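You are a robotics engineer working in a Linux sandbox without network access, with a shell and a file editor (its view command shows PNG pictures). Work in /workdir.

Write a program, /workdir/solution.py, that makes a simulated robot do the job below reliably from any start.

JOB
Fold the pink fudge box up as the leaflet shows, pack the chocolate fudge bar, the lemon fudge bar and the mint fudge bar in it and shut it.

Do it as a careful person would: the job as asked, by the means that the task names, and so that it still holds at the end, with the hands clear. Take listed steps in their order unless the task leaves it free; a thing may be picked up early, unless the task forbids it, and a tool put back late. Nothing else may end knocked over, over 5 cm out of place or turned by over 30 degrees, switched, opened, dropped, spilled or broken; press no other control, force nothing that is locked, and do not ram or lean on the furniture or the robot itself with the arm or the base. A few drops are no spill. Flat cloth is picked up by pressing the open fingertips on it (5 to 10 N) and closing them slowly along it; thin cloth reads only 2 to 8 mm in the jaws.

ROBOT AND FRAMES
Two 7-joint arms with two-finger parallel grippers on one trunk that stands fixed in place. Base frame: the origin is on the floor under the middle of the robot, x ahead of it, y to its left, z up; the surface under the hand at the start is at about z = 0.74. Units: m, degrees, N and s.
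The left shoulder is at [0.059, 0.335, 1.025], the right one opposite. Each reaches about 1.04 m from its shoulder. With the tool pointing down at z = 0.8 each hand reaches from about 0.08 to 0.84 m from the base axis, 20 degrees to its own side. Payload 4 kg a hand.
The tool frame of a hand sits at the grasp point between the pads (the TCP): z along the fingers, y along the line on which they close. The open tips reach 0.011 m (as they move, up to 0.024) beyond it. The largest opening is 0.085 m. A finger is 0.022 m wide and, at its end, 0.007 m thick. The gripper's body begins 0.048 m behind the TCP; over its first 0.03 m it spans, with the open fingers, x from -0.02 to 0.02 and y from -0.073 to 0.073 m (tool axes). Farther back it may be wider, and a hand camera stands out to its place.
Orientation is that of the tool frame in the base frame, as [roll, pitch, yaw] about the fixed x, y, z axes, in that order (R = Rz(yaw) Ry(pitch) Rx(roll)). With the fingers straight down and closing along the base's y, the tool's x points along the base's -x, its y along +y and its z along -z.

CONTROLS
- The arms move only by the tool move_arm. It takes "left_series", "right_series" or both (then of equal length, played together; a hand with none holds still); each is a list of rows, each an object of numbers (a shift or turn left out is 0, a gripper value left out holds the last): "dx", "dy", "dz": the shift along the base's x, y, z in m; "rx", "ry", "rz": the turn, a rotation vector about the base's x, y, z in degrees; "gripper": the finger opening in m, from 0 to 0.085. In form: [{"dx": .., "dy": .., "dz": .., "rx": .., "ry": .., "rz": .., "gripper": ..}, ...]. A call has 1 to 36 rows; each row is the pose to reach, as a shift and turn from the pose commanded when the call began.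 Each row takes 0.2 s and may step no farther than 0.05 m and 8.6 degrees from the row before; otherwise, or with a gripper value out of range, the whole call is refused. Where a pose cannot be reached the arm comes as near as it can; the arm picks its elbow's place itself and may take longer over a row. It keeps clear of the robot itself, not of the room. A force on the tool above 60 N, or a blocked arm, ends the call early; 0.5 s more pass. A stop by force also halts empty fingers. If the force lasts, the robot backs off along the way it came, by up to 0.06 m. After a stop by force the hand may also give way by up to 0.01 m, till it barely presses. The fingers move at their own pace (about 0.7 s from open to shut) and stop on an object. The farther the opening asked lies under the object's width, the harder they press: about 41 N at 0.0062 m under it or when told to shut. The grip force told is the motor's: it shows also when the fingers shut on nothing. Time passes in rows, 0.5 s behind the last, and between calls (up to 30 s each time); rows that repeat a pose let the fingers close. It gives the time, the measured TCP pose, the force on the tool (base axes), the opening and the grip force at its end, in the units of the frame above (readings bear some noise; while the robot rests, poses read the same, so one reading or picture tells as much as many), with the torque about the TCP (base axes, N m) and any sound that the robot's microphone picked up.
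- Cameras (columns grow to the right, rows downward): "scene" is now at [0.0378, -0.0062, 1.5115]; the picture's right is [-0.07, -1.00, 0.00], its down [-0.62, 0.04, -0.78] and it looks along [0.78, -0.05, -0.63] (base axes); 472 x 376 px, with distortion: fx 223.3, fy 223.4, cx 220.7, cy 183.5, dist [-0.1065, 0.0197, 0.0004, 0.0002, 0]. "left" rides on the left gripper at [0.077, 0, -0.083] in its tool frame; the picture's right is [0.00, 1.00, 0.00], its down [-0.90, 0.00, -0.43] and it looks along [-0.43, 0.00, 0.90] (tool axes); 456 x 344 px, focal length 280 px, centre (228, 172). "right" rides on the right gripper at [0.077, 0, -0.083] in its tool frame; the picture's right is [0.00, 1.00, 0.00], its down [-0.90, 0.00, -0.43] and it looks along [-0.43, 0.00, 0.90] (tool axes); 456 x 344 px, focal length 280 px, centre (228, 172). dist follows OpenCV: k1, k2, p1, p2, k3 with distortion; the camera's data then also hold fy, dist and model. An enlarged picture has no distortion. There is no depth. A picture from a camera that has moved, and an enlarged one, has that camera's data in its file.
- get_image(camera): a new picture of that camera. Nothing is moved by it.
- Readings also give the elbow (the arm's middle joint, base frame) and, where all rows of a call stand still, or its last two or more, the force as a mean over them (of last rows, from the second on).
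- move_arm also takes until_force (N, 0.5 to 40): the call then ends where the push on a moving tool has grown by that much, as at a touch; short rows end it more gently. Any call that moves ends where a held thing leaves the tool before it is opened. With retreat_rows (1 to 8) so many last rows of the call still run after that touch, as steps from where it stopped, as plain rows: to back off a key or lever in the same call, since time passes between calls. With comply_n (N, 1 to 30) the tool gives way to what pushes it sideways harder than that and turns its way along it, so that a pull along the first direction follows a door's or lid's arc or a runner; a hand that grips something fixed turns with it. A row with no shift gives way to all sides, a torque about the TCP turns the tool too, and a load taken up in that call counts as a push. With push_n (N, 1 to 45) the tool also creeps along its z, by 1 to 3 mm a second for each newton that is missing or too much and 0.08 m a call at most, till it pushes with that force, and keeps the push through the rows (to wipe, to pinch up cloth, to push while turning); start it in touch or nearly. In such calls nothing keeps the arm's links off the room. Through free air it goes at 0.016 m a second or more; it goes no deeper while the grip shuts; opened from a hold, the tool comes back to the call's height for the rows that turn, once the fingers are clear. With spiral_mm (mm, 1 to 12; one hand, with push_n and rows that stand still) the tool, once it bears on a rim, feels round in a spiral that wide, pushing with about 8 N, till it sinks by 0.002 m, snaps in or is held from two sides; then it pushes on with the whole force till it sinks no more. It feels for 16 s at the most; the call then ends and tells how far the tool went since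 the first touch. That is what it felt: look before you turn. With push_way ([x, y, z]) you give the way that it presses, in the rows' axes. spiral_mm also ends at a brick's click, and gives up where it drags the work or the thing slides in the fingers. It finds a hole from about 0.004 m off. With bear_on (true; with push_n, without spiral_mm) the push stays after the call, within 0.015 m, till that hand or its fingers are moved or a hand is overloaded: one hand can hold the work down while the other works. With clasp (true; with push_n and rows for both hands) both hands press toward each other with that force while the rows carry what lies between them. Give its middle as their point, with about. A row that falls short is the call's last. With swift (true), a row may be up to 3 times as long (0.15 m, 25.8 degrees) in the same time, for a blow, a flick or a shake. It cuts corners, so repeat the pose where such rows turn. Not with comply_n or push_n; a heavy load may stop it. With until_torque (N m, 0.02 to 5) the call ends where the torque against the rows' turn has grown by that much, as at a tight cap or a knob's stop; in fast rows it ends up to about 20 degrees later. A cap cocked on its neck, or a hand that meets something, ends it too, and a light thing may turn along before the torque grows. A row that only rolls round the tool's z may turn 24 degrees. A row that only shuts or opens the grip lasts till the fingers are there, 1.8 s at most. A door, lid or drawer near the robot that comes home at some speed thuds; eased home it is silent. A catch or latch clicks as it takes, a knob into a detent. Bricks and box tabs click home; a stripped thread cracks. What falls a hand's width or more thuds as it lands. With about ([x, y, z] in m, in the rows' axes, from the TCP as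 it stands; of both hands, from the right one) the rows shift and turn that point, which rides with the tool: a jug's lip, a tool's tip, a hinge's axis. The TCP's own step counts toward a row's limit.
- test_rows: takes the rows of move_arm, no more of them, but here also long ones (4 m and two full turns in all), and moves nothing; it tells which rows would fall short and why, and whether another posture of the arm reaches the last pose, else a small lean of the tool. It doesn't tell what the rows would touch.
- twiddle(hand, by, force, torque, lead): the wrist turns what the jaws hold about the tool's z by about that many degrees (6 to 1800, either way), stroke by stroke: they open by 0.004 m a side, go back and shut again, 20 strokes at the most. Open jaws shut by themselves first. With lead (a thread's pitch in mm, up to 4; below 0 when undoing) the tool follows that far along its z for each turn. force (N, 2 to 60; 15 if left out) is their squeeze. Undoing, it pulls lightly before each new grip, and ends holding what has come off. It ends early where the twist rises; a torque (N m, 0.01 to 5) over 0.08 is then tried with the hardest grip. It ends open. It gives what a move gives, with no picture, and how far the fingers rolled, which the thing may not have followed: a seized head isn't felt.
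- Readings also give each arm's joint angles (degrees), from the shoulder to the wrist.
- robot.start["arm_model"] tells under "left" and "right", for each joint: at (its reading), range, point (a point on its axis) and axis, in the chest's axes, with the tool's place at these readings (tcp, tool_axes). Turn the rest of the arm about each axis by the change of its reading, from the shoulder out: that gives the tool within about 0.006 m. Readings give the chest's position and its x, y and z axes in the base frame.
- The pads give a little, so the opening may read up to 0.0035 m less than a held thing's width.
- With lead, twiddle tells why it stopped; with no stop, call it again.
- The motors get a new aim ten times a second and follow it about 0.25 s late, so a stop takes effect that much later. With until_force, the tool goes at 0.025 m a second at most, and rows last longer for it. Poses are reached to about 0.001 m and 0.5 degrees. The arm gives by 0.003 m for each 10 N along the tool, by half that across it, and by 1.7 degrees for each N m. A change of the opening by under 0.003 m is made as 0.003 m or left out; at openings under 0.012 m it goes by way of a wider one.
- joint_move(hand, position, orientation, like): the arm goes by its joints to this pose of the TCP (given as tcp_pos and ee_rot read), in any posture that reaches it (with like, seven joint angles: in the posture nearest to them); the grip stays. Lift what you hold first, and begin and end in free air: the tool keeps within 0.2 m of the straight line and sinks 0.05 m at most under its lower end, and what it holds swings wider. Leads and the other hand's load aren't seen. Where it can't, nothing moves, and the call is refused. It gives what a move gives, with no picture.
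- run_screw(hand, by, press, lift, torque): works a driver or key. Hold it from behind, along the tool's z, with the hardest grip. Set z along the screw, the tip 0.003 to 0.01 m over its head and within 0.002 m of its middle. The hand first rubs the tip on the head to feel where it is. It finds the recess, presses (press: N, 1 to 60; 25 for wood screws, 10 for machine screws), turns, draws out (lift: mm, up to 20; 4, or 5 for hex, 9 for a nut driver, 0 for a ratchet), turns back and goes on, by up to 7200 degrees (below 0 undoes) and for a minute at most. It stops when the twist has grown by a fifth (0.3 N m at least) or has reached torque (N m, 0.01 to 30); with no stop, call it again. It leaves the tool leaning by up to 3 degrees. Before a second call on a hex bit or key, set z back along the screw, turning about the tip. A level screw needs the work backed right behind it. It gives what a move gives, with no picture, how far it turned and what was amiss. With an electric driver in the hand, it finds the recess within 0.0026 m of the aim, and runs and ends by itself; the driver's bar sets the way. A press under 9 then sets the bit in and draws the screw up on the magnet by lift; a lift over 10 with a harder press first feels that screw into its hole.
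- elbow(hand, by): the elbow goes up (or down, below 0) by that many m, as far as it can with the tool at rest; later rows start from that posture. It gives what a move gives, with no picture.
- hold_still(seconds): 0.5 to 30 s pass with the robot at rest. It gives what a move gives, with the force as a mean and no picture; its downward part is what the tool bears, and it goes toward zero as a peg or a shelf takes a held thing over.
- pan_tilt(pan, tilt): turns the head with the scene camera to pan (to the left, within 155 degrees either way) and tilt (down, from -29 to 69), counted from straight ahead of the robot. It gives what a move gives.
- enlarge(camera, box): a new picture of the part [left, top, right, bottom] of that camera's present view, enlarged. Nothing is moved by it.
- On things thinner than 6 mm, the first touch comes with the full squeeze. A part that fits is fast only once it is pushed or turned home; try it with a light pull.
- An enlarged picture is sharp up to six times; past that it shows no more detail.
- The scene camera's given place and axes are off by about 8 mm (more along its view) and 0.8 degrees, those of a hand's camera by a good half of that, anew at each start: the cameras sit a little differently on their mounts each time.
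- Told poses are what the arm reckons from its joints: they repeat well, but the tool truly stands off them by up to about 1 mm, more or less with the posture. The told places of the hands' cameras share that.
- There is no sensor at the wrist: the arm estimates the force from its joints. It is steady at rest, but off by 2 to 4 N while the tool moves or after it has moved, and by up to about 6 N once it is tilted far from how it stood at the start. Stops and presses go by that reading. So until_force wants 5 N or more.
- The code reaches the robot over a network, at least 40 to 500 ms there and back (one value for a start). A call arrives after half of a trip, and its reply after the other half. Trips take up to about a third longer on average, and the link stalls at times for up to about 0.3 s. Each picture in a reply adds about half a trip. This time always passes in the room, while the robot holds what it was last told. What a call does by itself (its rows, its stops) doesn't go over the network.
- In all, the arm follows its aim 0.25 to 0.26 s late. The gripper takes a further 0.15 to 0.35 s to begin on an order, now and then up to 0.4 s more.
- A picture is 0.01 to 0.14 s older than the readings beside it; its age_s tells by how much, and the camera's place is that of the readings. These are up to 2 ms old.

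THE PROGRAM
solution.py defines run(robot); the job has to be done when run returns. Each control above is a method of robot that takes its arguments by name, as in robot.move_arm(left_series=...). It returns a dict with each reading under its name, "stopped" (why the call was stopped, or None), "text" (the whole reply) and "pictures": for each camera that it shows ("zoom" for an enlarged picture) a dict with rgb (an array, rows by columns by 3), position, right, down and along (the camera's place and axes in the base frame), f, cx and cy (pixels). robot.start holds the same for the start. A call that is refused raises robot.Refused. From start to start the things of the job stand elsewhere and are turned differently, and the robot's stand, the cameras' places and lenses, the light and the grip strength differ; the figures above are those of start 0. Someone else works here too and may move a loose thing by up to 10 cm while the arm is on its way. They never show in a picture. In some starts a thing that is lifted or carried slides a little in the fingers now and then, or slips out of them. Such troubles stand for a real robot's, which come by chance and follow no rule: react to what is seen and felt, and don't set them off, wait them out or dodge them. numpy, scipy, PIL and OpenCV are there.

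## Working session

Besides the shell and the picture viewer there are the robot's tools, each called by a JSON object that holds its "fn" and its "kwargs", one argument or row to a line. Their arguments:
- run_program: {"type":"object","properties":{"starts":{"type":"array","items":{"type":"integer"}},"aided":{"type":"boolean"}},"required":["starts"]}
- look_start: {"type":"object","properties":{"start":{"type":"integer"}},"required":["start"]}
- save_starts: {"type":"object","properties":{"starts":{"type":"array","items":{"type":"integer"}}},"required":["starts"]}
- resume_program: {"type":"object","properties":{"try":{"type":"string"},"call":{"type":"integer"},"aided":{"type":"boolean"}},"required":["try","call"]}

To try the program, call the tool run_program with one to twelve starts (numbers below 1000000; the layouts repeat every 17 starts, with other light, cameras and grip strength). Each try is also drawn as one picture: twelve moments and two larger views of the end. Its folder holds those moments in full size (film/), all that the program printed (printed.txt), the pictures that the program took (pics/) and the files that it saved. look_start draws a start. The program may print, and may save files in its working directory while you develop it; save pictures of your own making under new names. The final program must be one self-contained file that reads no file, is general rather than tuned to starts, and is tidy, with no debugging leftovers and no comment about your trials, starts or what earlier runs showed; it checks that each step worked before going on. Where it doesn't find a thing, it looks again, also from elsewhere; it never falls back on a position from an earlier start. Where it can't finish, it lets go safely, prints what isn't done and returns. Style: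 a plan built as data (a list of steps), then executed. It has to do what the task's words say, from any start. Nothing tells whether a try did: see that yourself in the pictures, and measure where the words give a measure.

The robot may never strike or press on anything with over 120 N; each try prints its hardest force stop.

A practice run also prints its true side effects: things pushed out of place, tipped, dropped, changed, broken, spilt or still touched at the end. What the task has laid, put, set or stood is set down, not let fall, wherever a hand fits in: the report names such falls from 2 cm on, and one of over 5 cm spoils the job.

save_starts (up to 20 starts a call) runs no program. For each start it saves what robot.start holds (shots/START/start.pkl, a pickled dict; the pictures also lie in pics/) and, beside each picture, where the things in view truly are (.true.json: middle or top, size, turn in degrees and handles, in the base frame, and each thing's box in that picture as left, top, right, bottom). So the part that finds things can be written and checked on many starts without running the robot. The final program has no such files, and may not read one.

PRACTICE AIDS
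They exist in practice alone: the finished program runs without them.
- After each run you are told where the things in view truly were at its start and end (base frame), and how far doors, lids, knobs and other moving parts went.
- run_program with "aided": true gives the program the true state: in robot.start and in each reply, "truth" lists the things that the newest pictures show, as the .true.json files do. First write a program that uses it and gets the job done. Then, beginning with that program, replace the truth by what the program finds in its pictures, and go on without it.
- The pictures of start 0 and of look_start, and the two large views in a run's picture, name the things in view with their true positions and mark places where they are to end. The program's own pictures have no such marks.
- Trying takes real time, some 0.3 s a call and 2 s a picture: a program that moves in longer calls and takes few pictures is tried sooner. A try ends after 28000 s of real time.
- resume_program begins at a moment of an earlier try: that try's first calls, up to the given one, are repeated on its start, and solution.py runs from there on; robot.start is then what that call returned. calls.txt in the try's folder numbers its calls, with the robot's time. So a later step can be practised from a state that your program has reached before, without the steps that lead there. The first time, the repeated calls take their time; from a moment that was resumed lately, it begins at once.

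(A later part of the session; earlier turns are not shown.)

{"fn": "run_program", "kwargs": {
  "starts": [10],
  "aided": true
}}

```text
start 10: the program ran to its end; ended at 2 s after 7 calls; force stops 0; side effects: none; picture: runs/002_start10/film.png
truly, at the start (base frame, m): pink fudge box middle [0.554, 0.184, 0.741], turned 24.0 degrees; chocolate fudge bar middle [0.79, 0.249, 0.753], turned -21.0 degrees; pink fudge box inside top [0.554, 0.185, 0.743], turned 24.0 degrees; lemon fudge bar middle [0.645, -0.085, 0.753], turned -169.0 degrees; mint fudge bar middle [0.667, -0.229, 0.753], turned -148.0 degrees; cake pillar middle [0.48, -0.395, 0.767], turned -90.0 degrees; cake pillar middle [0.548, -0.395, 0.767], turned -90.0 degrees; pink fudge box left front ear middle [0.501, 0.038, 0.741], turned to -0.0 degrees (shut 90.0, open 0.0); pink fudge box back wall middle [0.509, 0.287, 0.741], turned to -0.0 degrees (shut 90.0, open 0.0); pink fudge box left back ear middle [0.411, 0.243, 0.741], turned to 0.0 degrees (shut 90.0, open 0.0); pink fudge box inner wall middle [0.622, 0.028, 0.741], turned to 0.0 degrees (shut 90.0, open 0.0); cake pillar middle [0.48, -0.457, 0.767], turned -90.0 degrees; cake pillar middle [0.548, -0.457, 0.767], turned -90.0 degrees; pink fudge box left side middle [0.456, 0.141, 0.741], turned to -0.0 degrees (shut 90.0, open 0.0); pink fudge box wall top middle [0.611, 0.054, 0.741], turned to 0.0 degrees (shut 90.0, open 0.0); pink fudge box lid middle [0.466, 0.385, 0.741], turned to -0.0 degrees (shut 90.0, open 0.0)
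truly, at the end (base frame, m): pink fudge box middle [0.554, 0.184, 0.741], turned 24.0 degrees; chocolate fudge bar middle [0.79, 0.249, 0.753], turned -21.0 degrees; pink fudge box inside top [0.554, 0.185, 0.743], turned 24.0 degrees; lemon fudge bar middle [0.645, -0.085, 0.753], turned -169.0 degrees; mint fudge bar middle [0.667, -0.229, 0.753], turned -148.0 degrees; cake pillar middle [0.48, -0.395, 0.767], turned -90.0 degrees; cake pillar middle [0.548, -0.395, 0.767], turned -90.0 degrees; pink fudge box left front ear middle [0.501, 0.038, 0.741], turned to -0.0 degrees (shut 90.0, open 0.0); pink fudge box inner wall middle [0.622, 0.028, 0.741], turned to 0.0 degrees (shut 90.0, open 0.0); pink fudge box back wall middle [0.509, 0.287, 0.741], turned to -0.0 degrees (shut 90.0, open 0.0); cake pillar middle [0.48, -0.457, 0.767], turned -90.0 degrees; cake pillar middle [0.548, -0.457, 0.767], turned -90.0 degrees; pink fudge box left back ear middle [0.411, 0.243, 0.741], turned to 0.0 degrees (shut 90.0, open 0.0); pink fudge box wall top middle [0.611, 0.054, 0.741], turned to 0.0 degrees (shut 90.0, open 0.0); pink fudge box left side middle [0.456, 0.141, 0.741], turned to -0.0 degrees (shut 90.0, open 0.0); pink fudge box lid middle [0.466, 0.385, 0.741], turned to -0.0 degrees (shut 90.0, open 0.0)
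truly, parts that move: pink fudge box left front ear turns from 90 (shut) to 0 (open) degrees: -0 at the start, -0 to -0 on the way, -0 at the end; pink fudge box back wall turns from 90 (shut) to 0 (open) degrees: -0 at the start, -0 to -0 on the way, -0 at the end; pink fudge box left back ear turns from 90 (shut) to 0 (open) degrees: 0 at the start, 0 to 0 on the way, 0 at the end; pink fudge box inner wall turns from 90 (shut) to 0 (open) degrees: 0 at the start, 0 to 0 on the way, 0 at the end; pink fudge box left side turns from 90 (shut) to 0 (open) degrees: -0 at the start, -0 to -0 on the way, -0 at the end; pink fudge box wall top turns from 90 (shut) to 0 (open) degrees: 0 at the start, 0 to 0 on the way, 0 at the end; pink fudge box lid turns from 90 (shut) to 0 (open) degrees: -0 at the start, -0 to -0 on the way, -0 at the end
.741]], 'moves': 'turns', 'axis': [0.92, 0.4, 0.0], 'pivot': [0.422, 0.217, 0.741], 'now': 0.0, 'shut_open': [90.0, 0.0]}
{'name': 'pink fudge box inner wall', 'centre': [0.622, 0.028, 0.741], 'handles': [[0.629, 0.013, 0.741]], 'moves': 'turns', 'axis': [-0.92, -0.4, 0.0], 'pivot': [0.612, 0.051, 0.741], 'now': 0.0, 'shut_open': [90.0, 0.0]}
{'name': 'cake pillar', 'centre': [0.48, -0.457, 0.767], 'size': [0.022, 0.022, 0.055], 'yaw': -90.0, 'tilt': 0, 'foot_top_z': [0.74, 0.795]}
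{'name': 'cake pillar', 'centre': [0.548, -0.457, 0.767], 'size': [0.022, 0.022, 0.055], 'yaw': -90.0, 'tilt': 0, 'foot_top_z': [0.74, 0.795]}
{'name': 'pink fudge box left side', 'centre': [0.456, 0.141, 0.741], 'moves': 'turns', 'axis': [-0.4, 0.92, 0.0], 'pivot': [0.48, 0.151, 0.741], 'now': -0.0, 'shut_open': [90.0, 0.0]}
{'name': 'pink fudge box wall top', 'centre': [0.611, 0.054, 0.741], 'moves': 'turns', 'axis': [-0.92, -0.4, 0.0], 'pivot': [0.61, 0.058, 0.741], 'now': 0.0, 'shut_open': [90.0, 0.0]}
{'name': 'pink fudge box lid', 'centre': [0.466, 0.385, 0.741], 'moves': 'turns', 'axis': [0.92, 0.4, 0.0], 'pivot': [0.499, 0.31, 0.741], 'now': -0.0, 'shut_open': [90.0, 0.0]}
3.30 times; it has an f, cx and cy of its own
dict_keys(['zoom']) (376, 472, 3)
time_s: 1.6
left_tcp_pos: [0.4834, 0.249, 1.0854]
left_ee_rot: [-180.0, 0.0, 180.0]
left_force: [-0.4, 1.2, -0.2]
left_ft_torque: [-0.23, -0.01, -0.15]
left_grip_width: 0.0851
left_grip_force: 0.1
left_joint angles: [-12.9, 19.6, -34.5, 78.9, 11.0, 84.7, 159.1]
left_elbow: [0.1929, 0.3669, 1.422]
right_tcp_pos: [0.5101, -0.1872, 0.9848]
right_ee_rot: [-180.0, 0.0, 180.0]
right_force: [-0.1, 0.1, 0.2]
right_ft_torque: [-0.02, -0.01, 0.0]
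right_grip_width: 0.0851
right_grip_force: 0.0
right_joint angles: [-11.7, 33.0, -48.3, 84.6, 25.1, 73.6, 140.9]
right_elbow: [0.2789, -0.3829, 1.3802]
left joints allow a turn about the tool's z of: [20.0, -350.0]
chest position: [0.0001, 0.0, 1.0248]
chest axes: [[1.0, 0.0, 0.0], [0.0, 1.0, 0.0], [0.0, 0.0, 1.0]]
head pan, tilt: [-6.0, 59.8]
dict_keys(['stopped', 'text', 'time_s', 'left_tcp_pos', 'left_ee_rot', 'left_force', 'left_ft_torque', 'left_grip_width', 'left_grip_force', 'left_joint angles', 'left_elbow', 'right_tcp_pos', 'right_ee_rot', 'right_force', 'right_ft_torque', 'right_grip_width', 'right_grip_force', 'right_joint angles', 'right_elbow', "left joints allow a turn about the tool's z of", 'chest position', 'chest axes', 'head pan, tilt', 'truth', 'pictures'])
dict_keys([])
```

```bash
cd /workdir; ls -R runs/002_start10; head -c 3000 runs/002_start10/printed.txt; cat runs/002_start10/calls.txt; python3 -c "
import cv2,numpy as np,glob
d='runs/002_start10/'
fs=[glob.glob(d+'**/leaf%d.png'%i,recursive=True)[0] for i in (1,2,3,4)]
ims=[cv2.resize(cv2.imread(f),(780,620),interpolation=cv2.INTER_CUBIC) for f in fs]
cv2.imwrite('v/leaf.png',np.vstack([np.hstack(ims[:2]),np.hstack(ims[2:])]))
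"
```

```text
runs/002_start10:
blank.png
calls.txt
film
film.png
leaf.png
leaf1.png
leaf2.png
leaf3.png
leaf4.png
pics
printed.txt
solution.py

runs/002_start10/film:
00_0s.png
01_0s.png
02_0s.png
03_0s.png
04_0s.png
05_0s.png
06_2s.png
07_2s.png
08_2s.png
09_2s.png
10_2s.png
11_2s.png

runs/002_start10/pics:
000_left.json
000_left.png
000_right.json
000_right.png
000_scene.json
000_scene.png
001_zoom.json
001_zoom.png
002_zoom.json
002_zoom.png
003_zoom.json
003_zoom.png
004_zoom.json
004_zoom.png
005_zoom.json
005_zoom.png
006_zoom.json
006_zoom.png
['Refused', 'start']
{'name': 'pink fudge box', 'centre': [0.554, 0.184, 0.741], 'size': [0.163, 0.173, 0.003], 'yaw': 24.0, 'tilt': 0, 'foot_top_z': [0.74, 0.743]}
{'name': 'chocolate fudge bar', 'centre': [0.79, 0.249, 0.753], 'size': [0.105, 0.034, 0.026], 'yaw': -21.0, 'tilt': 0, 'foot_top_z': [0.74, 0.766]}
{'name': 'pink fudge box inside', 'top': [0.554, 0.185, 0.743], 'size': [0.136, 0.136], 'yaw': 24.0}
{'name': 'lemon fudge bar', 'centre': [0.645, -0.085, 0.753], 'size': [0.105, 0.034, 0.026], 'yaw': -169.0, 'tilt': 0, 'foot_top_z': [0.74, 0.766]}
{'name': 'mint fudge bar', 'centre': [0.667, -0.229, 0.753], 'size': [0.105, 0.034, 0.026], 'yaw': -148.0, 'tilt': 0, 'foot_top_z': [0.74, 0.766]}
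{'name': 'cake pillar', 'centre': [0.48, -0.395, 0.767], 'size': [0.022, 0.022, 0.055], 'yaw': -90.0, 'tilt': 0, 'foot_top_z': [0.74, 0.795]}
{'name': 'cake pillar', 'centre': [0.548, -0.395, 0.767], 'size': [0.022, 0.022, 0.055], 'yaw': -90.0, 'tilt': 0, 'foot_top_z': [0.74, 0.795]}
{'name': 'pink fudge box left front ear', 'centre': [0.501, 0.038, 0.741], 'handles': [[0.52, 0.021, 0.741]], 'moves': 'turns', 'axis': [-0.92, -0.4, 0.0], 'pivot': [0.489, 0.064, 0.741], 'now': -0.0, 'shut_open': [90.0, 0.0]}
{'name': 'pink fudge box back wall', 'centre': [0.509, 0.287, 0.741], 'moves': 'turns', 'axis': [0.92, 0.4, 0.0], 'pivot': [0.52, 0.263, 0.741], 'now': -0.0, 'shut_open': [90.0, 0.0]}
{'name': 'pink fudge box left back ear', 'centre': [0.411, 0.243, 0.741], 'handles': [[0.412, 0.267, 0.741]], 'moves': 'turns', 'axis': [0.92, 0.4, 0.0], 'pivot': [0.422, 0.217, 0.741], 'now': 0.0, 'shut_open': [90.0, 0.0]}
{'name': 'pink fudge box inner wall', 'centre': [0.622, 0.028, 0.741], 'handles': [[0.629, 0.013, 0.741]], 'moves': 'turns', 'axis': [-0.92, -0.4, 0.0], 'pivot': [0.612, 0.051, 0.741], 'now': 0.0, 'shut_open': [90.0, 0.0]}
{'name': 'cake pillar', 'centre': [0.48, -0.457, 0.767], 'size': [0.022, 0.022, 0.055], 'yaw': -90.0, 'tilt': 0, 'foot_top_z': [0.74, 0.795]}
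{'name': 'cake pillar', 'centre': [0.548, -0.457, 0.767], 'size': [0.022, 0.022, 0.055], 'yaw': -90.0, 'tilt': 0, 'foot_top_z': [0.74, 0.795]}
{'name': 'pink fudge box left side', 'centre': [0.456, 0.141, 0.741], 'moves': 'turns', 'axis': [-0.4, 0.92, 0.0], 'pivot': [0.48, 0.151, 0.741], 'now': -0.0, 'shut_open': [90.0, 0.0]}
{'name': 'pink fudge box wall top', 'centre': [0.611, 0.054, 0.741], 'moves': 'turns', 'axis': [-0.92, -0.4, 0.0], 'pivot': [0.61, 0.058, 0.741], 'now': 0.0, 'shut_open': [90.0, 0.0]}
{'name': 'pink fudge box lid', 'centre': [0.466, 0.385, 0.741], 'moves': 'turns', 'axis': [0.92, 0.4, 0.0], 'pivot': [0.499, 0.31, 0.741], 'now': -0.0, 'shut_open': [90.0, 0.0]}
3.30 times; it has an f, cx and cy of its own
dict_keys(['zoom']) (376, 472, 3)
time_s: 1.6
left_tcp_pos: [0.4834, 0.249, 1.0854]
left_ee_rot: [-180.0, 0.0, 180.0]
left_force: [-0.4, 1.2, -0.2]
left_ft_torque: [-0.23, -0.01, -0.15]
left_grip_width: 0.0851
left_grip_force: 0.1
left_joint angles: [-12.9, 19.6, -34.51 0.1 s enlarge
2 0.2 s enlarge
3 0.4 s enlarge
4 0.5 s enlarge
5 0.7 s enlarge
6 0.8 s enlarge
7 1.6 s move_arm
```

View /workdir/v/leaf.png

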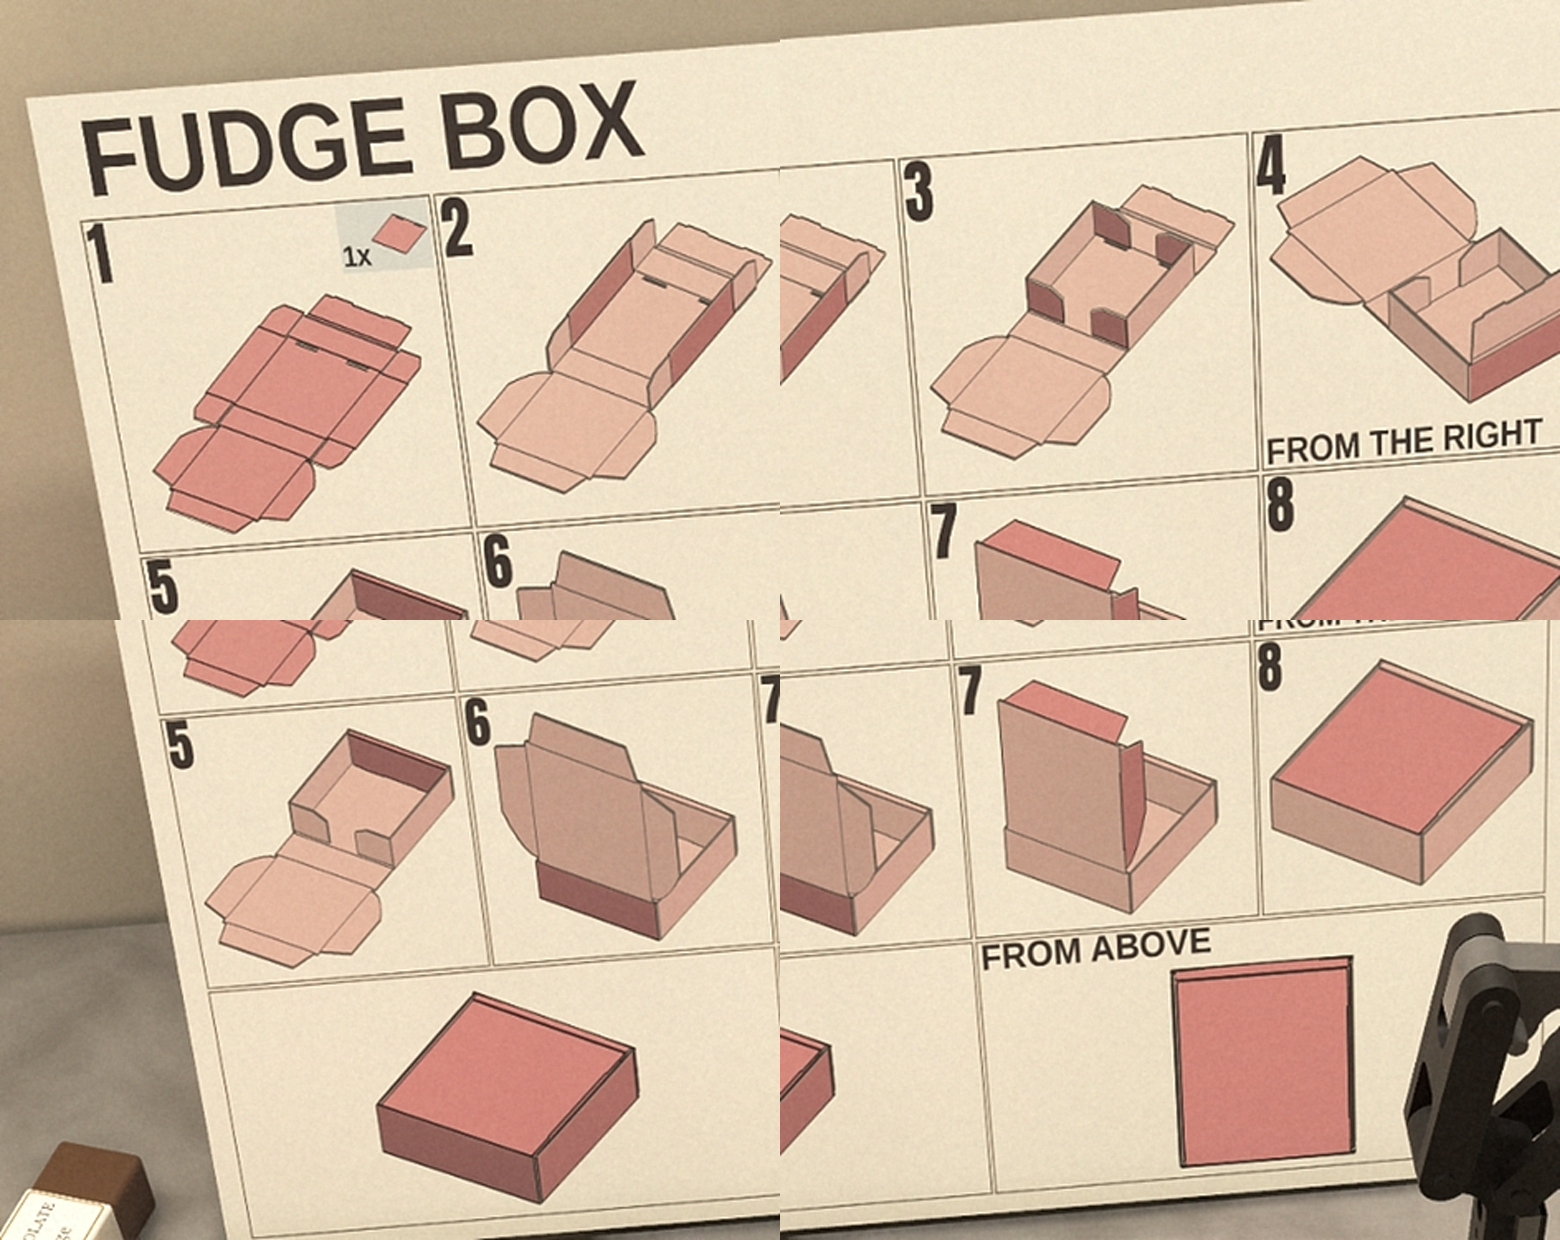

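View /workdir/runs/002_start10/blank.png

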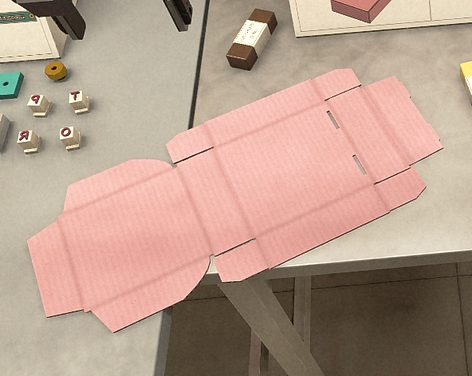

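View /workdir/runs/002_start10/film.png

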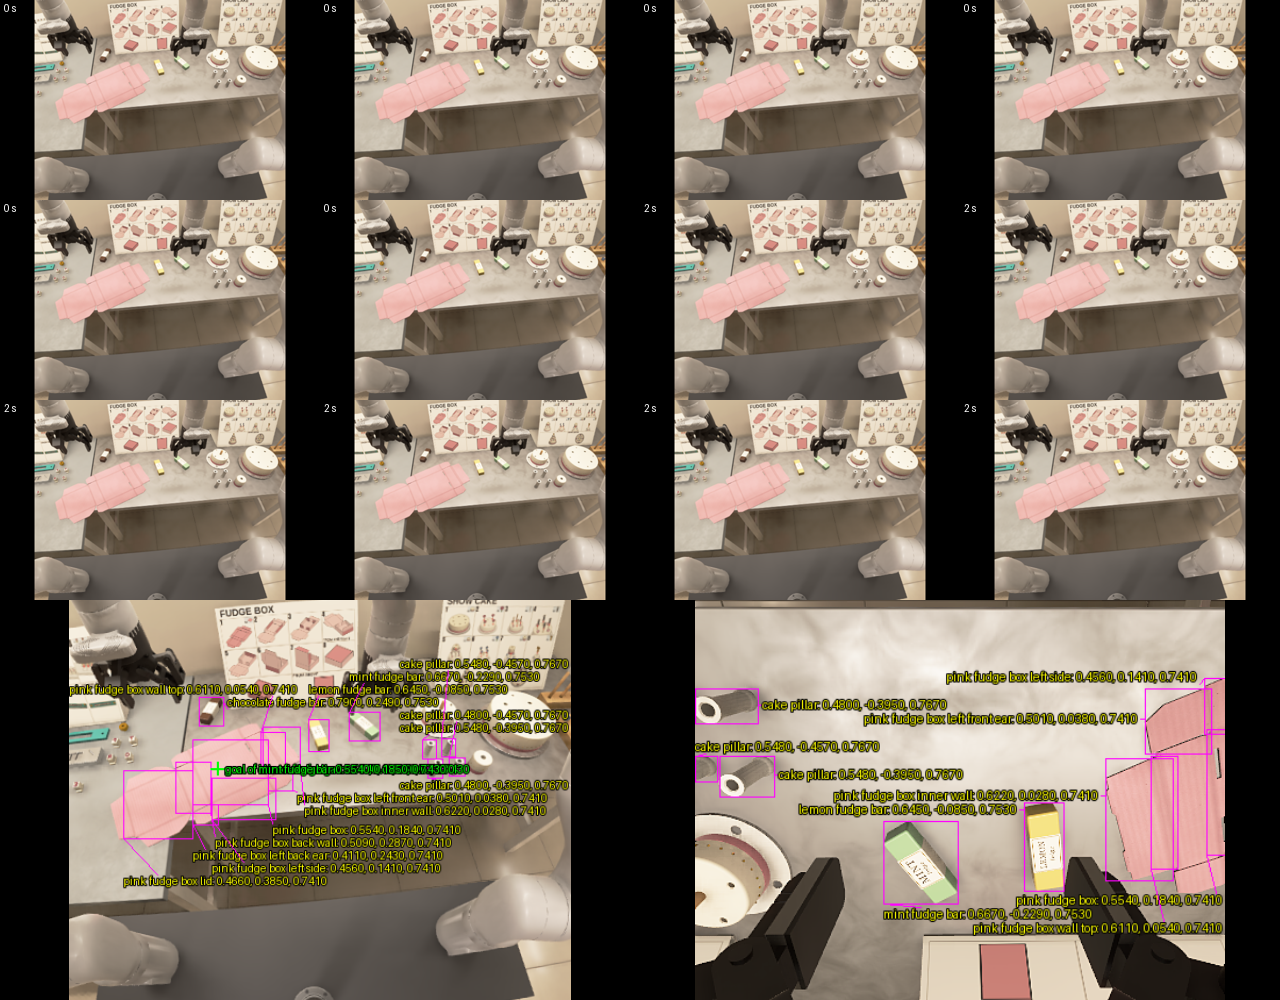

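```bash
cd /workdir; python3 -c "
import json, numpy as np
acc={}
for s in range(17):
    T={}
    for c in ['scene','left','right']:
        d=json.load(open(f'shots/{s}/pics/000_{c}.true.json'))
        for t in d['things']: T[t['name']]=t
    b=T['pink fudge box']; a=np.radians(b['yaw']); R=np.array([[np.cos(a),np.sin(a)],[-np.sin(a),np.cos(a)]]); c=np.array(b['centre'][:2])
    for n,t in T.items():
        if 'moves' in t and 'fudge' in n:
            acc.setdefault(n,[]).append(np.r_[R@(np.array(t['centre'][:2])-c),R@(np.array(t['pivot'][:2])-c),R@np.array(t['axis'][:2]),R@(np.array(t.get('handles',[t['centre']])[0][:2])-c)])
np.set_printoptions(precision=4,suppress=True,linewidth=200)
for n,v in sorted(acc.items()): print(n[15:].ljust(16),len(v),np.mean(v,0))
"
```

```text
back wall        12 [ 0.0006  0.1122  0.0005  0.0866  1.     -0.004   0.0006  0.1122]
front wall       11 [-0.0001 -0.1124 -0.0001 -0.0866 -1.      0.0024 -0.0001 -0.1124]
inner wall       13 [-0.0007 -0.1696 -0.0006 -0.1444 -1.0005  0.004  -0.0008 -0.1867]
left back ear    6 [-0.1067  0.1119 -0.1075  0.0835  1.0017 -0.0027 -0.0966  0.1339]
left front ear   7 [-0.1072 -0.1121 -0.108  -0.0831 -1.001   0.004  -0.0974 -0.1351]
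left lid wing    10 [-0.0962  0.2227 -0.0765  0.2192  0.0022  1.0007 -0.1113  0.2346]
left side        4 [-0.1072 -0.0001 -0.0816 -0.0001  0.0003  1.0023 -0.1072 -0.0001]
lid              17 [ 0.0006  0.2191  0.0003  0.1375  1.0006 -0.0031  0.0006  0.2191]
lid flap         13 [ 0.0009  0.3215  0.0009  0.3004  1.0003 -0.0025  0.001   0.3354]
right back ear   10 [ 0.1073  0.1115  0.108   0.0829  1.0001 -0.002   0.1031  0.1334]
right front ear  13 [ 0.1068 -0.1129  0.1076 -0.0837 -1.0005  0.0025  0.1024 -0.1355]
right lid wing   15 [ 0.0976  0.2222  0.0778  0.219  -0.0034 -1.0004  0.1128  0.234 ]
right side       7 [ 0.1076 -0.0002  0.0816 -0.0001 -0.0012 -1.0011  0.1076 -0.0002]
wall top         12 [-0.0006 -0.1412 -0.0006 -0.1377 -1.0003  0.0034 -0.0006 -0.1412]
```

```bash
cd /workdir
cat > lib.py <<'EOF'
import numpy as np, cv2
from scipy.spatial.transform import Rotation as Rot
np.set_printoptions(precision=4, suppress=True, linewidth=200)
A=np.array
def unit(v): v=A(v,float); return v/np.linalg.norm(v)
def Rz(a): return Rot.from_euler('z',a,degrees=True).as_matrix()
def Rx(a): return Rot.from_euler('x',a,degrees=True).as_matrix()
def Ry(a): return Rot.from_euler('y',a,degrees=True).as_matrix()
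def reach(w):
    lat=0.0376-(0.085-w)/2
    return 0.011+(np.sqrt(0.05715**2-lat**2)-0.04304)*0.013/0.0141
def frame(z,x):
    z=unit(z); x=A(x,float); x=unit(x-z*(x@z)); return np.c_[x,np.cross(z,x),z]
class Rob:
    def __init__(s,robot):
        s.r=robot; s.last=robot.start; s.p={}; s.R={}; s.g={}; s.T={}; s.n=0
        for h in ('left','right'):
            s.sync(h); s.g[h]=s.last[h+'_grip_width']
        s.note(s.last)
    def note(s,r):
        for t in r.get('truth',[]): s.T[t['name'].replace('pink fudge ','').replace('box ','')]=t
    def pos(s,h): return A(s.last[h+'_tcp_pos'])
    def rot(s,h): return Rot.from_euler('xyz',s.last[h+'_ee_rot'],degrees=True).as_matrix()
    def force(s,h): return A(s.last[h+'_force'])
    def sync(s,h): s.p[h]=s.pos(h); s.R[h]=s.rot(h)
    def call(s,name,**kw):
        r=getattr(s.r,name)(**kw); s.n+=1
        if 'left_tcp_pos' in r: s.last=r
        s.note(r); return r
    def go(s,left=None,right=None,step=0.04,astep=8.0,**kw):
        """each: list of (p,R,g); lists of equal length"""
        W={h:w for h,w in (('left',left),('right',right)) if w is not None}
        W={h:(w if isinstance(w,list) else [w]) for h,w in W.items()}
        n=max(len(w) for w in W.values())
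        cur={h:(s.p[h],s.R[h],s.g[h]) for h in W}; rows={h:[] for h in W}
        for i in range(n):
            tg={}; k=1
            for h,w in W.items():
                t=w[min(i,len(w)-1)]
                t=tuple(cur[h][j] if (j>=len(t) or t[j] is None) else t[j] for j in range(3)); t=(A(t[0],float),t[1],t[2])
                rv=Rot.from_matrix(t[1]@cur[h][1].T).as_rotvec(); tg[h]=(t,rv)
                k=max(k,int(np.ceil(np.linalg.norm(t[0]-cur[h][0])/step-1e-6)),int(np.ceil(np.degrees(np.linalg.norm(rv))/astep-1e-6)))
            for h,(t,rv) in tg.items():
                c=cur[h]
                for j in range(1,k+1):
                    f=j/k; rows[h].append((c[0]+(t[0]-c[0])*f,Rot.from_rotvec(rv*f).as_matrix()@c[1],t[2]))
                cur[h]=t
        N=len(next(iter(rows.values())))
        for a in range(0,N,36):
            args={}
            for h in W:
                L=[]
                for p,R,g in rows[h][a:a+36]:
                    d=p-s.p[h]; rv=Rot.from_matrix(R@s.R[h].T).as_rotvec(degrees=True)
                    L.append(dict(dx=d[0],dy=d[1],dz=d[2],rx=rv[0],ry=rv[1],rz=rv[2],gripper=float(np.clip(g,0,0.085))))
                args[h+'_series']=[{k:float(v) for k,v in l.items()} for l in L]
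            r=s.call('move_arm',**args,**kw)
            for h in W: s.p[h],s.R[h],s.g[h]=rows[h][min(a+35,N-1)]
            if r['stopped']:
                print('  STOP',r['stopped'])
                for h in W: s.sync(h)
                break
            if 'push_n' in kw:
                for h in W: s.sync(h)
            for h in W:
                e=np.linalg.norm(s.pos(h)-s.p[h])
                if e>0.004: print('  OFF',h,s.pos(h)-s.p[h],r['text'][:200] if e>0.01 else '')
        return r
    def mv(s,h,w,**kw): return s.go(**{h:w},**kw)
    def pic(s,cam,name=None,box=None):
        r=s.call('get_image',camera=cam) if box is None else s.call('enlarge',camera=cam,box=[int(b) for b in box])
        p=next(iter(r['pictures'].values()))
        if name: cv2.imwrite(name+'.png',p['rgb'][:,:,::-1])
        return p
    def ang(s,tag=''):
        tr={t['name'].replace('pink fudge ','').replace('box ',''):t for t in s.last.get('truth',[])}
        b=tr.get('box')
        print(f'[{s.n}] t={s.last["time_s"]:.0f}',tag,{n:t['now'] for n,t in tr.items() if 'now' in t and abs(t['now'])>0.6}, b and (b['centre'],b['yaw'],b['tilt']),'F',s.force('left'),s.force('right'))
EOF
cat > solution.py <<'EOF'
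import sys,os
print(os.getcwd(), os.listdir('.'), __file__)
sys.path.insert(0,'/workdir')
from lib import *
def run(robot):
    b=Rob(robot)
    print(list(b.T))
    box=b.T['box']; c=A(box['centre']); c[2]=0.74; B=Rz(box['yaw'])
    W=lambda x,y,z: c+B@A([x,y,z])
    down=lambda xd: frame([0,0,-1],B@A(xd))
    Rl=down([1,0,0]); Rr=down([1,0,0])
    b.go(left=(W(0,-0.1,0.30),Rl,0.085),right=(W(0,0.2,0.30),Rr,0.085))
    b.pic('left','l0'); b.pic('right','r0'); b.ang()
    print([t['name'] for t in b.last['truth']])
    # calibrate the reach of the tips on the bare table
    for g in (0.0,0.02,0.04,0.06,0.085):
        b.go(left=(W(0,-0.26,0.05),Rl,g))
        b.go(left=(W(0,-0.26,reach(g)+0.004),Rl,g))
        r=b.go(left=(W(0,-0.26,0.0),Rl,g),step=0.001,until_force=5)
        print(g,reach(g),b.pos('left')[2]-0.74,b.force('left'),b.last['left_grip_width'])
    print(r['text'])
    b.go(left=(W(0,-0.26,0.05),Rl,0))
    b.go(left=(W(0,0,0.05),Rl,0))
    b.go(left=(W(0,0,0.031),Rl,0))
    r=b.go(left=(W(0,0,0.0),Rl,0),step=0.001,until_force=5)
    print(b.pos('left')[2]-0.74,b.force('left'))
    b.pic('right','r1');b.pic('scene','s1')
EOF
```

```text
(no output)
```

{"fn": "run_program", "kwargs": {
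  "starts": [16],
  "aided": true
}}

```text
start 16: the program ran to its end; ended at 32 s after 24 calls; force stops 0; side effects: fudge box is still touched; picture: runs/003_start16/film.png
truly, at the start (base frame, m): pink fudge box middle [0.571, -0.003, 0.741], turned 173.0 degrees; chocolate fudge bar middle [0.808, 0.163, 0.753], turned -80.0 degrees; pink fudge box inside top [0.571, -0.005, 0.743], turned 173.0 degrees; lemon fudge bar middle [0.806, 0.007, 0.753], turned -93.0 degrees; mint fudge bar middle [0.805, -0.129, 0.753], turned -101.0 degrees; pink fudge box inner wall middle [0.593, 0.165, 0.741], turned to -0.0 degrees (shut 90.0, open 0.0); pink fudge box wall top middle [0.589, 0.137, 0.741], turned to -0.0 degrees (shut 90.0, open 0.0); pink fudge box right front ear middle [0.479, 0.123, 0.741], turned to -0.0 degrees (shut 90.0, open 0.0); pink fudge box front wall middle [0.586, 0.109, 0.741], turned to -0.0 degrees (shut 90.0, open 0.0); letter o tile middle [0.678, 0.493, 0.753], turned -81.0 degrees; pink fudge box right lid wing middle [0.446, -0.211, 0.741], turned to 0.0 degrees (shut 90.0, open 0.0); pink fudge box right back ear middle [0.451, -0.1, 0.741], turned to 0.0 degrees (shut 90.0, open 0.0); pink fudge box left front ear middle [0.692, 0.095, 0.741], turned to -0.0 degrees (shut 90.0, open 0.0); pink fudge box lid middle [0.543, -0.22, 0.741], turned to 0.0 degrees (shut 90.0, open 0.0); letter t tile middle [0.743, 0.493, 0.753], turned -81.0 degrees; pink fudge box back wall middle [0.557, -0.114, 0.741], turned to -0.0 degrees (shut 90.0, open 0.0)
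truly, at the end (base frame, m): pink fudge box middle [0.571, -0.003, 0.741], turned 173.0 degrees; chocolate fudge bar middle [0.808, 0.163, 0.753], turned -80.0 degrees; pink fudge box inside top [0.571, -0.005, 0.743], turned 173.0 degrees; lemon fudge bar middle [0.806, 0.007, 0.753], turned -93.0 degrees; mint fudge bar middle [0.805, -0.129, 0.753], turned -101.0 degrees; pink fudge box right side middle [0.465, 0.011, 0.741], turned to 0.0 degrees (shut 90.0, open 0.0); pink fudge box left side middle [0.677, -0.017, 0.741], turned to 0.0 degrees (shut 90.0, open 0.0); pink fudge box back wall middle [0.557, -0.114, 0.742], turned to 0.0 degrees (shut 90.0, open 0.0); pink fudge box front wall middle [0.586, 0.109, 0.741], turned to 0.0 degrees (shut 90.0, open 0.0); pink fudge box wall top middle [0.589, 0.137, 0.742], turned to -0.0 degrees (shut 90.0, open 0.0); pink fudge box right back ear middle [0.451, -0.1, 0.742], turned to 0.0 degrees (shut 90.0, open 0.0); pink fudge box left back ear middle [0.663, -0.127, 0.742], turned to 0.0 degrees (shut 90.0, open 0.0); pink fudge box right front ear middle [0.48, 0.123, 0.742], turned to 0.0 degrees (shut 90.0, open 0.0); pink fudge box left front ear middle [0.692, 0.095, 0.742], turned to 0.0 degrees (shut 90.0, open 0.0); pink fudge box inner wall middle [0.593, 0.165, 0.742], turned to -0.0 degrees (shut 90.0, open 0.0); pink fudge box lid middle [0.543, -0.22, 0.742], turned to -0.0 degrees (shut 90.0, open 0.0)
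truly, parts that move: pink fudge box inner wall turns from 90 (shut) to 0 (open) degrees: -0 at the start, -0 to -0 on the way, -0 at the end; pink fudge box wall top turns from 90 (shut) to 0 (open) degrees: -0 at the start, -0 to -0 on the way, -0 at the end; pink fudge box right front ear turns from 90 (shut) to 0 (open) degrees: -0 at the start, -0 to -0 on the way, 0 at the end; pink fudge box front wall turns from 90 (shut) to 0 (open) degrees: -0 at the start, -0 to -0 on the way, 0 at the end; pink fudge box right lid wing turns from 90 (shut) to 0 (open) degrees: 0 at the start, 0 to 0 on the way, 0 at the end; pink fudge box right back ear turns from 90 (shut) to 0 (open) degrees: 0 at the start, 0 to 0 on the way, 0 at the end; pink fudge box left front ear turns from 90 (shut) to 0 (open) degrees: -0 at the start, -0 to -0 on the way, 0 at the end; pink fudge box lid turns from 90 (shut) to 0 (open) degrees: 0 at the start, 0 to 0 on the way, -0 at the end
k fudge box left lid wing', 'pink fudge box right lid wing', 'pink fudge box right front ear', 'pink fudge box left front ear', 'pink fudge box lid flap', 'pink fudge box left back ear']
  STOP stopped in row 8 (left hand): the force on the tool changed by as much as was asked; the commanded pose now lies on the row's line, as far along as the tool got
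0.0 0.023815189123665356 0.02400000000000002 [0.2 1.5 1.2] 0.0
  STOP stopped in row 8 (left hand): the force on the tool changed by as much as was asked; the commanded pose now lies on the row's line, as far along as the tool got
0.02 0.023798994263892207 0.0242 [-0.3  0.9  0.8] 0.0199
  STOP stopped in row 8 (left hand): the force on the tool changed by as much as was asked; the commanded pose now lies on the row's line, as far along as the tool got
0.04 0.02213673641062465 0.022599999999999953 [1.1 1.7 0.6] 0.0402
  STOP stopped in row 8 (left hand): the force on the tool changed by as much as was asked; the commanded pose now lies on the row's line, as far along as the tool got
0.06 0.018655327697273513 0.019000000000000017 [0.8 2.4 1.4] 0.0601
  STOP stopped in row 7 (left hand): the force on the tool changed by as much as was asked; the commanded pose now lies on the row's line, as far along as the tool got
0.085 0.010999152766536291 0.011099999999999999 [0.6 3.4 1.1] 0.085
time_s: 25.1
left_tcp_pos: [0.6028, 0.2559, 0.7511]
left_ee_rot: [180.0, -0.1, 173.0]
left_force: [0.6, 3.4, 1.1]
left_ft_torque: [-0.51, 0.29, -0.12]
left_grip_width: 0.085
left_grip_force: 0.2
left_joint angles: [-21.1, 68.2, -59.8, 82.9, 61.9, 65.4, 137.4]
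left_elbow: [0.4191, 0.4779, 1.1861]
right_tcp_pos: [0.5465, -0.2017, 1.0398]
right_ee_rot: [179.9, -0.3, 172.9]
right_force: [-1.7, 0.5, 2.8]
right_ft_torque: [-0.07, -0.31, 0.01]
right_grip_width: 0.085
right_grip_force: 0.1
right_joint angles: [-8.0, 33.0, -41.4, 70.6, 20.9, 84.0, 142.1]
right_elbow: [0.2819, -0.3681, 1.38]
left joints allow a turn about the tool's z of: [40.0, -360.0]
chest position: [0.0, 0.0001, 1.0248]
chest axes: [[1.0, 0.0, 0.0], [0.0, 1.0, 0.0], [0.0, 0.0, 1.0]]
head pan, tilt: [-2.4, 51.6]
stopped in row 7 (left hand): the force on the tool changed by as much as was asked; the commanded pose now lies on the row's line, as far along as the tool got
  STOP stopped in row 9 (left hand): the force on the tool changed by as much as was asked; the commanded pose now lies on the row's line, as far along as the tool got
0.027000000000000024 [ 0.9  2.3 -1.6]
```

```bash
cd /workdir; head -c 1200 runs/003_start16/printed.txt; cat > mont.py <<'EOF'
import sys,cv2,numpy as np,glob
# usage: mont.py run name1 name2 ... -> v/m.png
d=sorted(glob.glob('runs/%s*'%sys.argv[1]))[-1] if sys.argv[1]!='.' else sorted(glob.glob('runs/*'))[-1]
fs=[]
for n in sys.argv[2:]: fs+=sorted(glob.glob(f'{d}/{n}.png'))
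nc=2 if len(fs)<=4 else 3 if len(fs)<=9 else 4
w=600 if nc==2 else 456 if nc==3 else 380; h=int(w*.77)
ims=[]
for f in fs:
    im=cv2.resize(cv2.imread(f),(w,h),interpolation=cv2.INTER_CUBIC); cv2.putText(im,f.split('/')[-1][:-4],(5,18),0,0.55,(255,0,0),2); ims.append(im)
while len(ims)%nc: ims.append(np.zeros_like(ims[0]))
cv2.imwrite('v/m.png',np.vstack([np.hstack(ims[i:i+nc]) for i in range(0,len(ims),nc)]))
print(d,len(fs))
EOF
python3 mont.py . l0 r0 r1 s1; pip list 2>/dev/null | head -40
```

```text
/workdir/runs/003_start16 ['.link', 'solution.py', 'printed.txt', 'pics'] solution.py
['box', 'chocolate fudge bar', 'inside', 'lemon fudge bar', 'mint fudge bar', 'inner wall', 'wall top', 'right front ear', 'front wall', 'letter o tile', 'right lid wing', 'right back ear', 'left front ear', 'lid', 'letter t tile', 'back wall']
[3] t=2  {} ([0.571, -0.003, 0.741], 173.0, 0) F [ 0.3  1.2 -1.3] [0.2 0.6 0.8]
['pink fudge box', 'chocolate fudge bar', 'pink fudge box inside', 'lemon fudge bar', 'mint fudge bar', 'pink fudge box front wall', 'pink fudge box lid', 'pink fudge box wall top', 'pink fudge box inner wall', 'pink fudge box back wall', 'pink fudge box left lid wing', 'pink fudge box right lid wing', 'pink fudge box right front ear', 'pink fudge box left front ear', 'pink fudge box lid flap', 'pink fudge box left back ear']
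  STOP stopped in row 8 (left hand): the force on the tool changed by as much as was asked; the commanded pose now lies on the row's line, as far along as the tool got
0.0 0.023815189123665356 0.02400000000000002 [0.2 1.5 1.2] 0.0
  STOP stopped in row 8 (left hand): the force on the tool changed by as much as was asked; the commanded pose now lies on the rruns/003_start16 4
```

View /workdir/v/m.png

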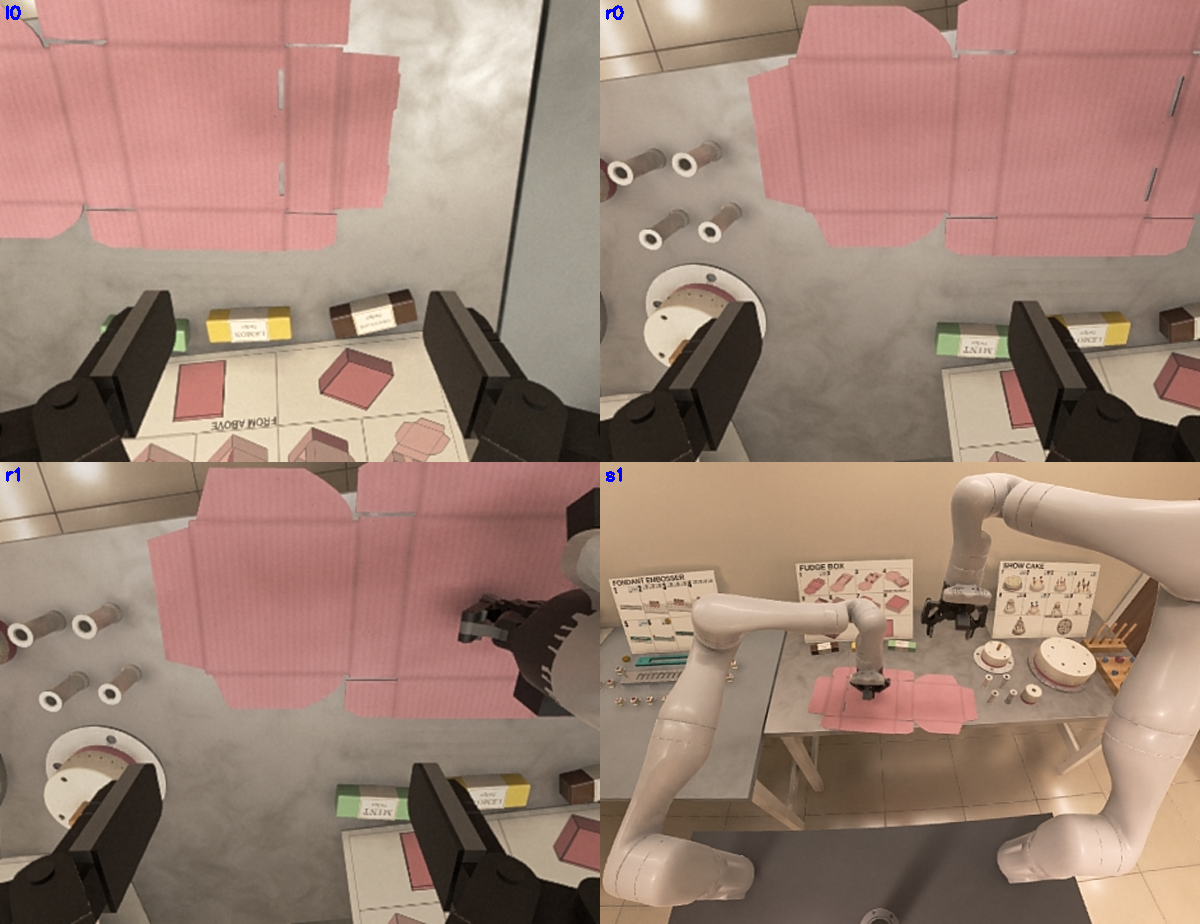

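```bash
cd /workdir; cat >> lib.py <<'EOF'
def project(p,X):
    d=A(X,float)-p['position']; x=d@p['right']/(d@p['along']); y=d@p['down']/(d@p['along'])
    if 'dist' in p:
        k=p['dist']; r=x*x+y*y; s=1+k[0]*r+k[1]*r*r
        x,y=x*s+2*k[2]*x*y+k[3]*(r+2*x*x), y*s+k[2]*(r+2*y*y)+2*k[3]*x*y
    return np.stack([p['cx']+p['f']*x,p['cy']+p.get('fy',p['f'])*y],-1)
def zoom(b,X,name=None,half=60,cam='scene'):
    if not hasattr(b,'scene'): b.scene=b.pic('scene')
    u,v=project(b.scene,X)
    return b.pic('scene',name,[max(0,u-half),max(0,v-half*.8),min(472,u+half),min(376,v+half*.8)])
def tipose(tip,z,x,g):
    R=frame(z,x); return (A(tip)-R[:,2]*reach(g),R,g)
def sd(a): return np.sin(np.radians(a))
def cd(a): return np.cos(np.radians(a))
EOF
sed -i "s/print('  STOP',r\['stopped'\])/print('  STOP',r['stopped'][:70])/" lib.py
cat > solution.py <<'EOF'
import sys,os
sys.path.insert(0,'/workdir')
from lib import *
def run(robot):
    b=Rob(robot)
    box=b.T['box']; c=A(box['centre']); c[2]=0.74; B=Rz(box['yaw'])
    W=lambda x,y,z: c+B@A([x,y,z])
    P=lambda tip,z,x,g=0: tipose(W(*tip),B@A(z),B@A(x),g)
    zl=[0,sd(25),-cd(25)]
    b.go(left=P((0,-0.03,0.1),zl,[0,-1,0]),right=P((-0.16,0.03,0.1),[0,0,-1],[0,1,0]))
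    b.go(left=P((0,-0.03,0.012),zl,[0,-1,0]))
    b.go(left=P((0,-0.03,0.0),zl,[0,-1,0]),step=0.001,until_force=6); b.ang('touch')
    b.go(left=(b.p['left']-[0,0,0.003],)); b.ang('hold')
    R=lambda x,z: P((-(x+0.007),0.03,z),[0,0,-1],[0,1,0])
    b.go(right=[R(0.14,0.02),R(0.14,0.0008)]); b.ang('down')
    b.go(right=R(0.125,0.0008),step=0.001,until_force=5); 
    e=-(B.T@(b.pos('right')-c))[0]-0.007; b.ang('edge %.4f'%e)
    L=0.0516; h=e-L
    for top in (20,45,70,90):
        path=[R(h+(L-0.0015)*cd(a),0.0008+min(0.035,(L-.0015)*sd(a))) for a in np.arange(0,top+1,5)]
        if top>45: 
            pass
        b.go(right=R(e+0.003,0.0008)); 
        b.go(right=path); zoom(b,W(-0.1,0,0),f'a{top}'); b.ang(f'top {top}')
        b.go(right=(b.p['right']+B@A([-0.05,0,0.0]),)); zoom(b,W(-0.1,0,0),f'b{top}'); b.ang('released')
        b.call('hold_still',seconds=5); b.ang('5s')
        if b.T['left side']['now']>4: break
EOF
```

```text
(no output)
```

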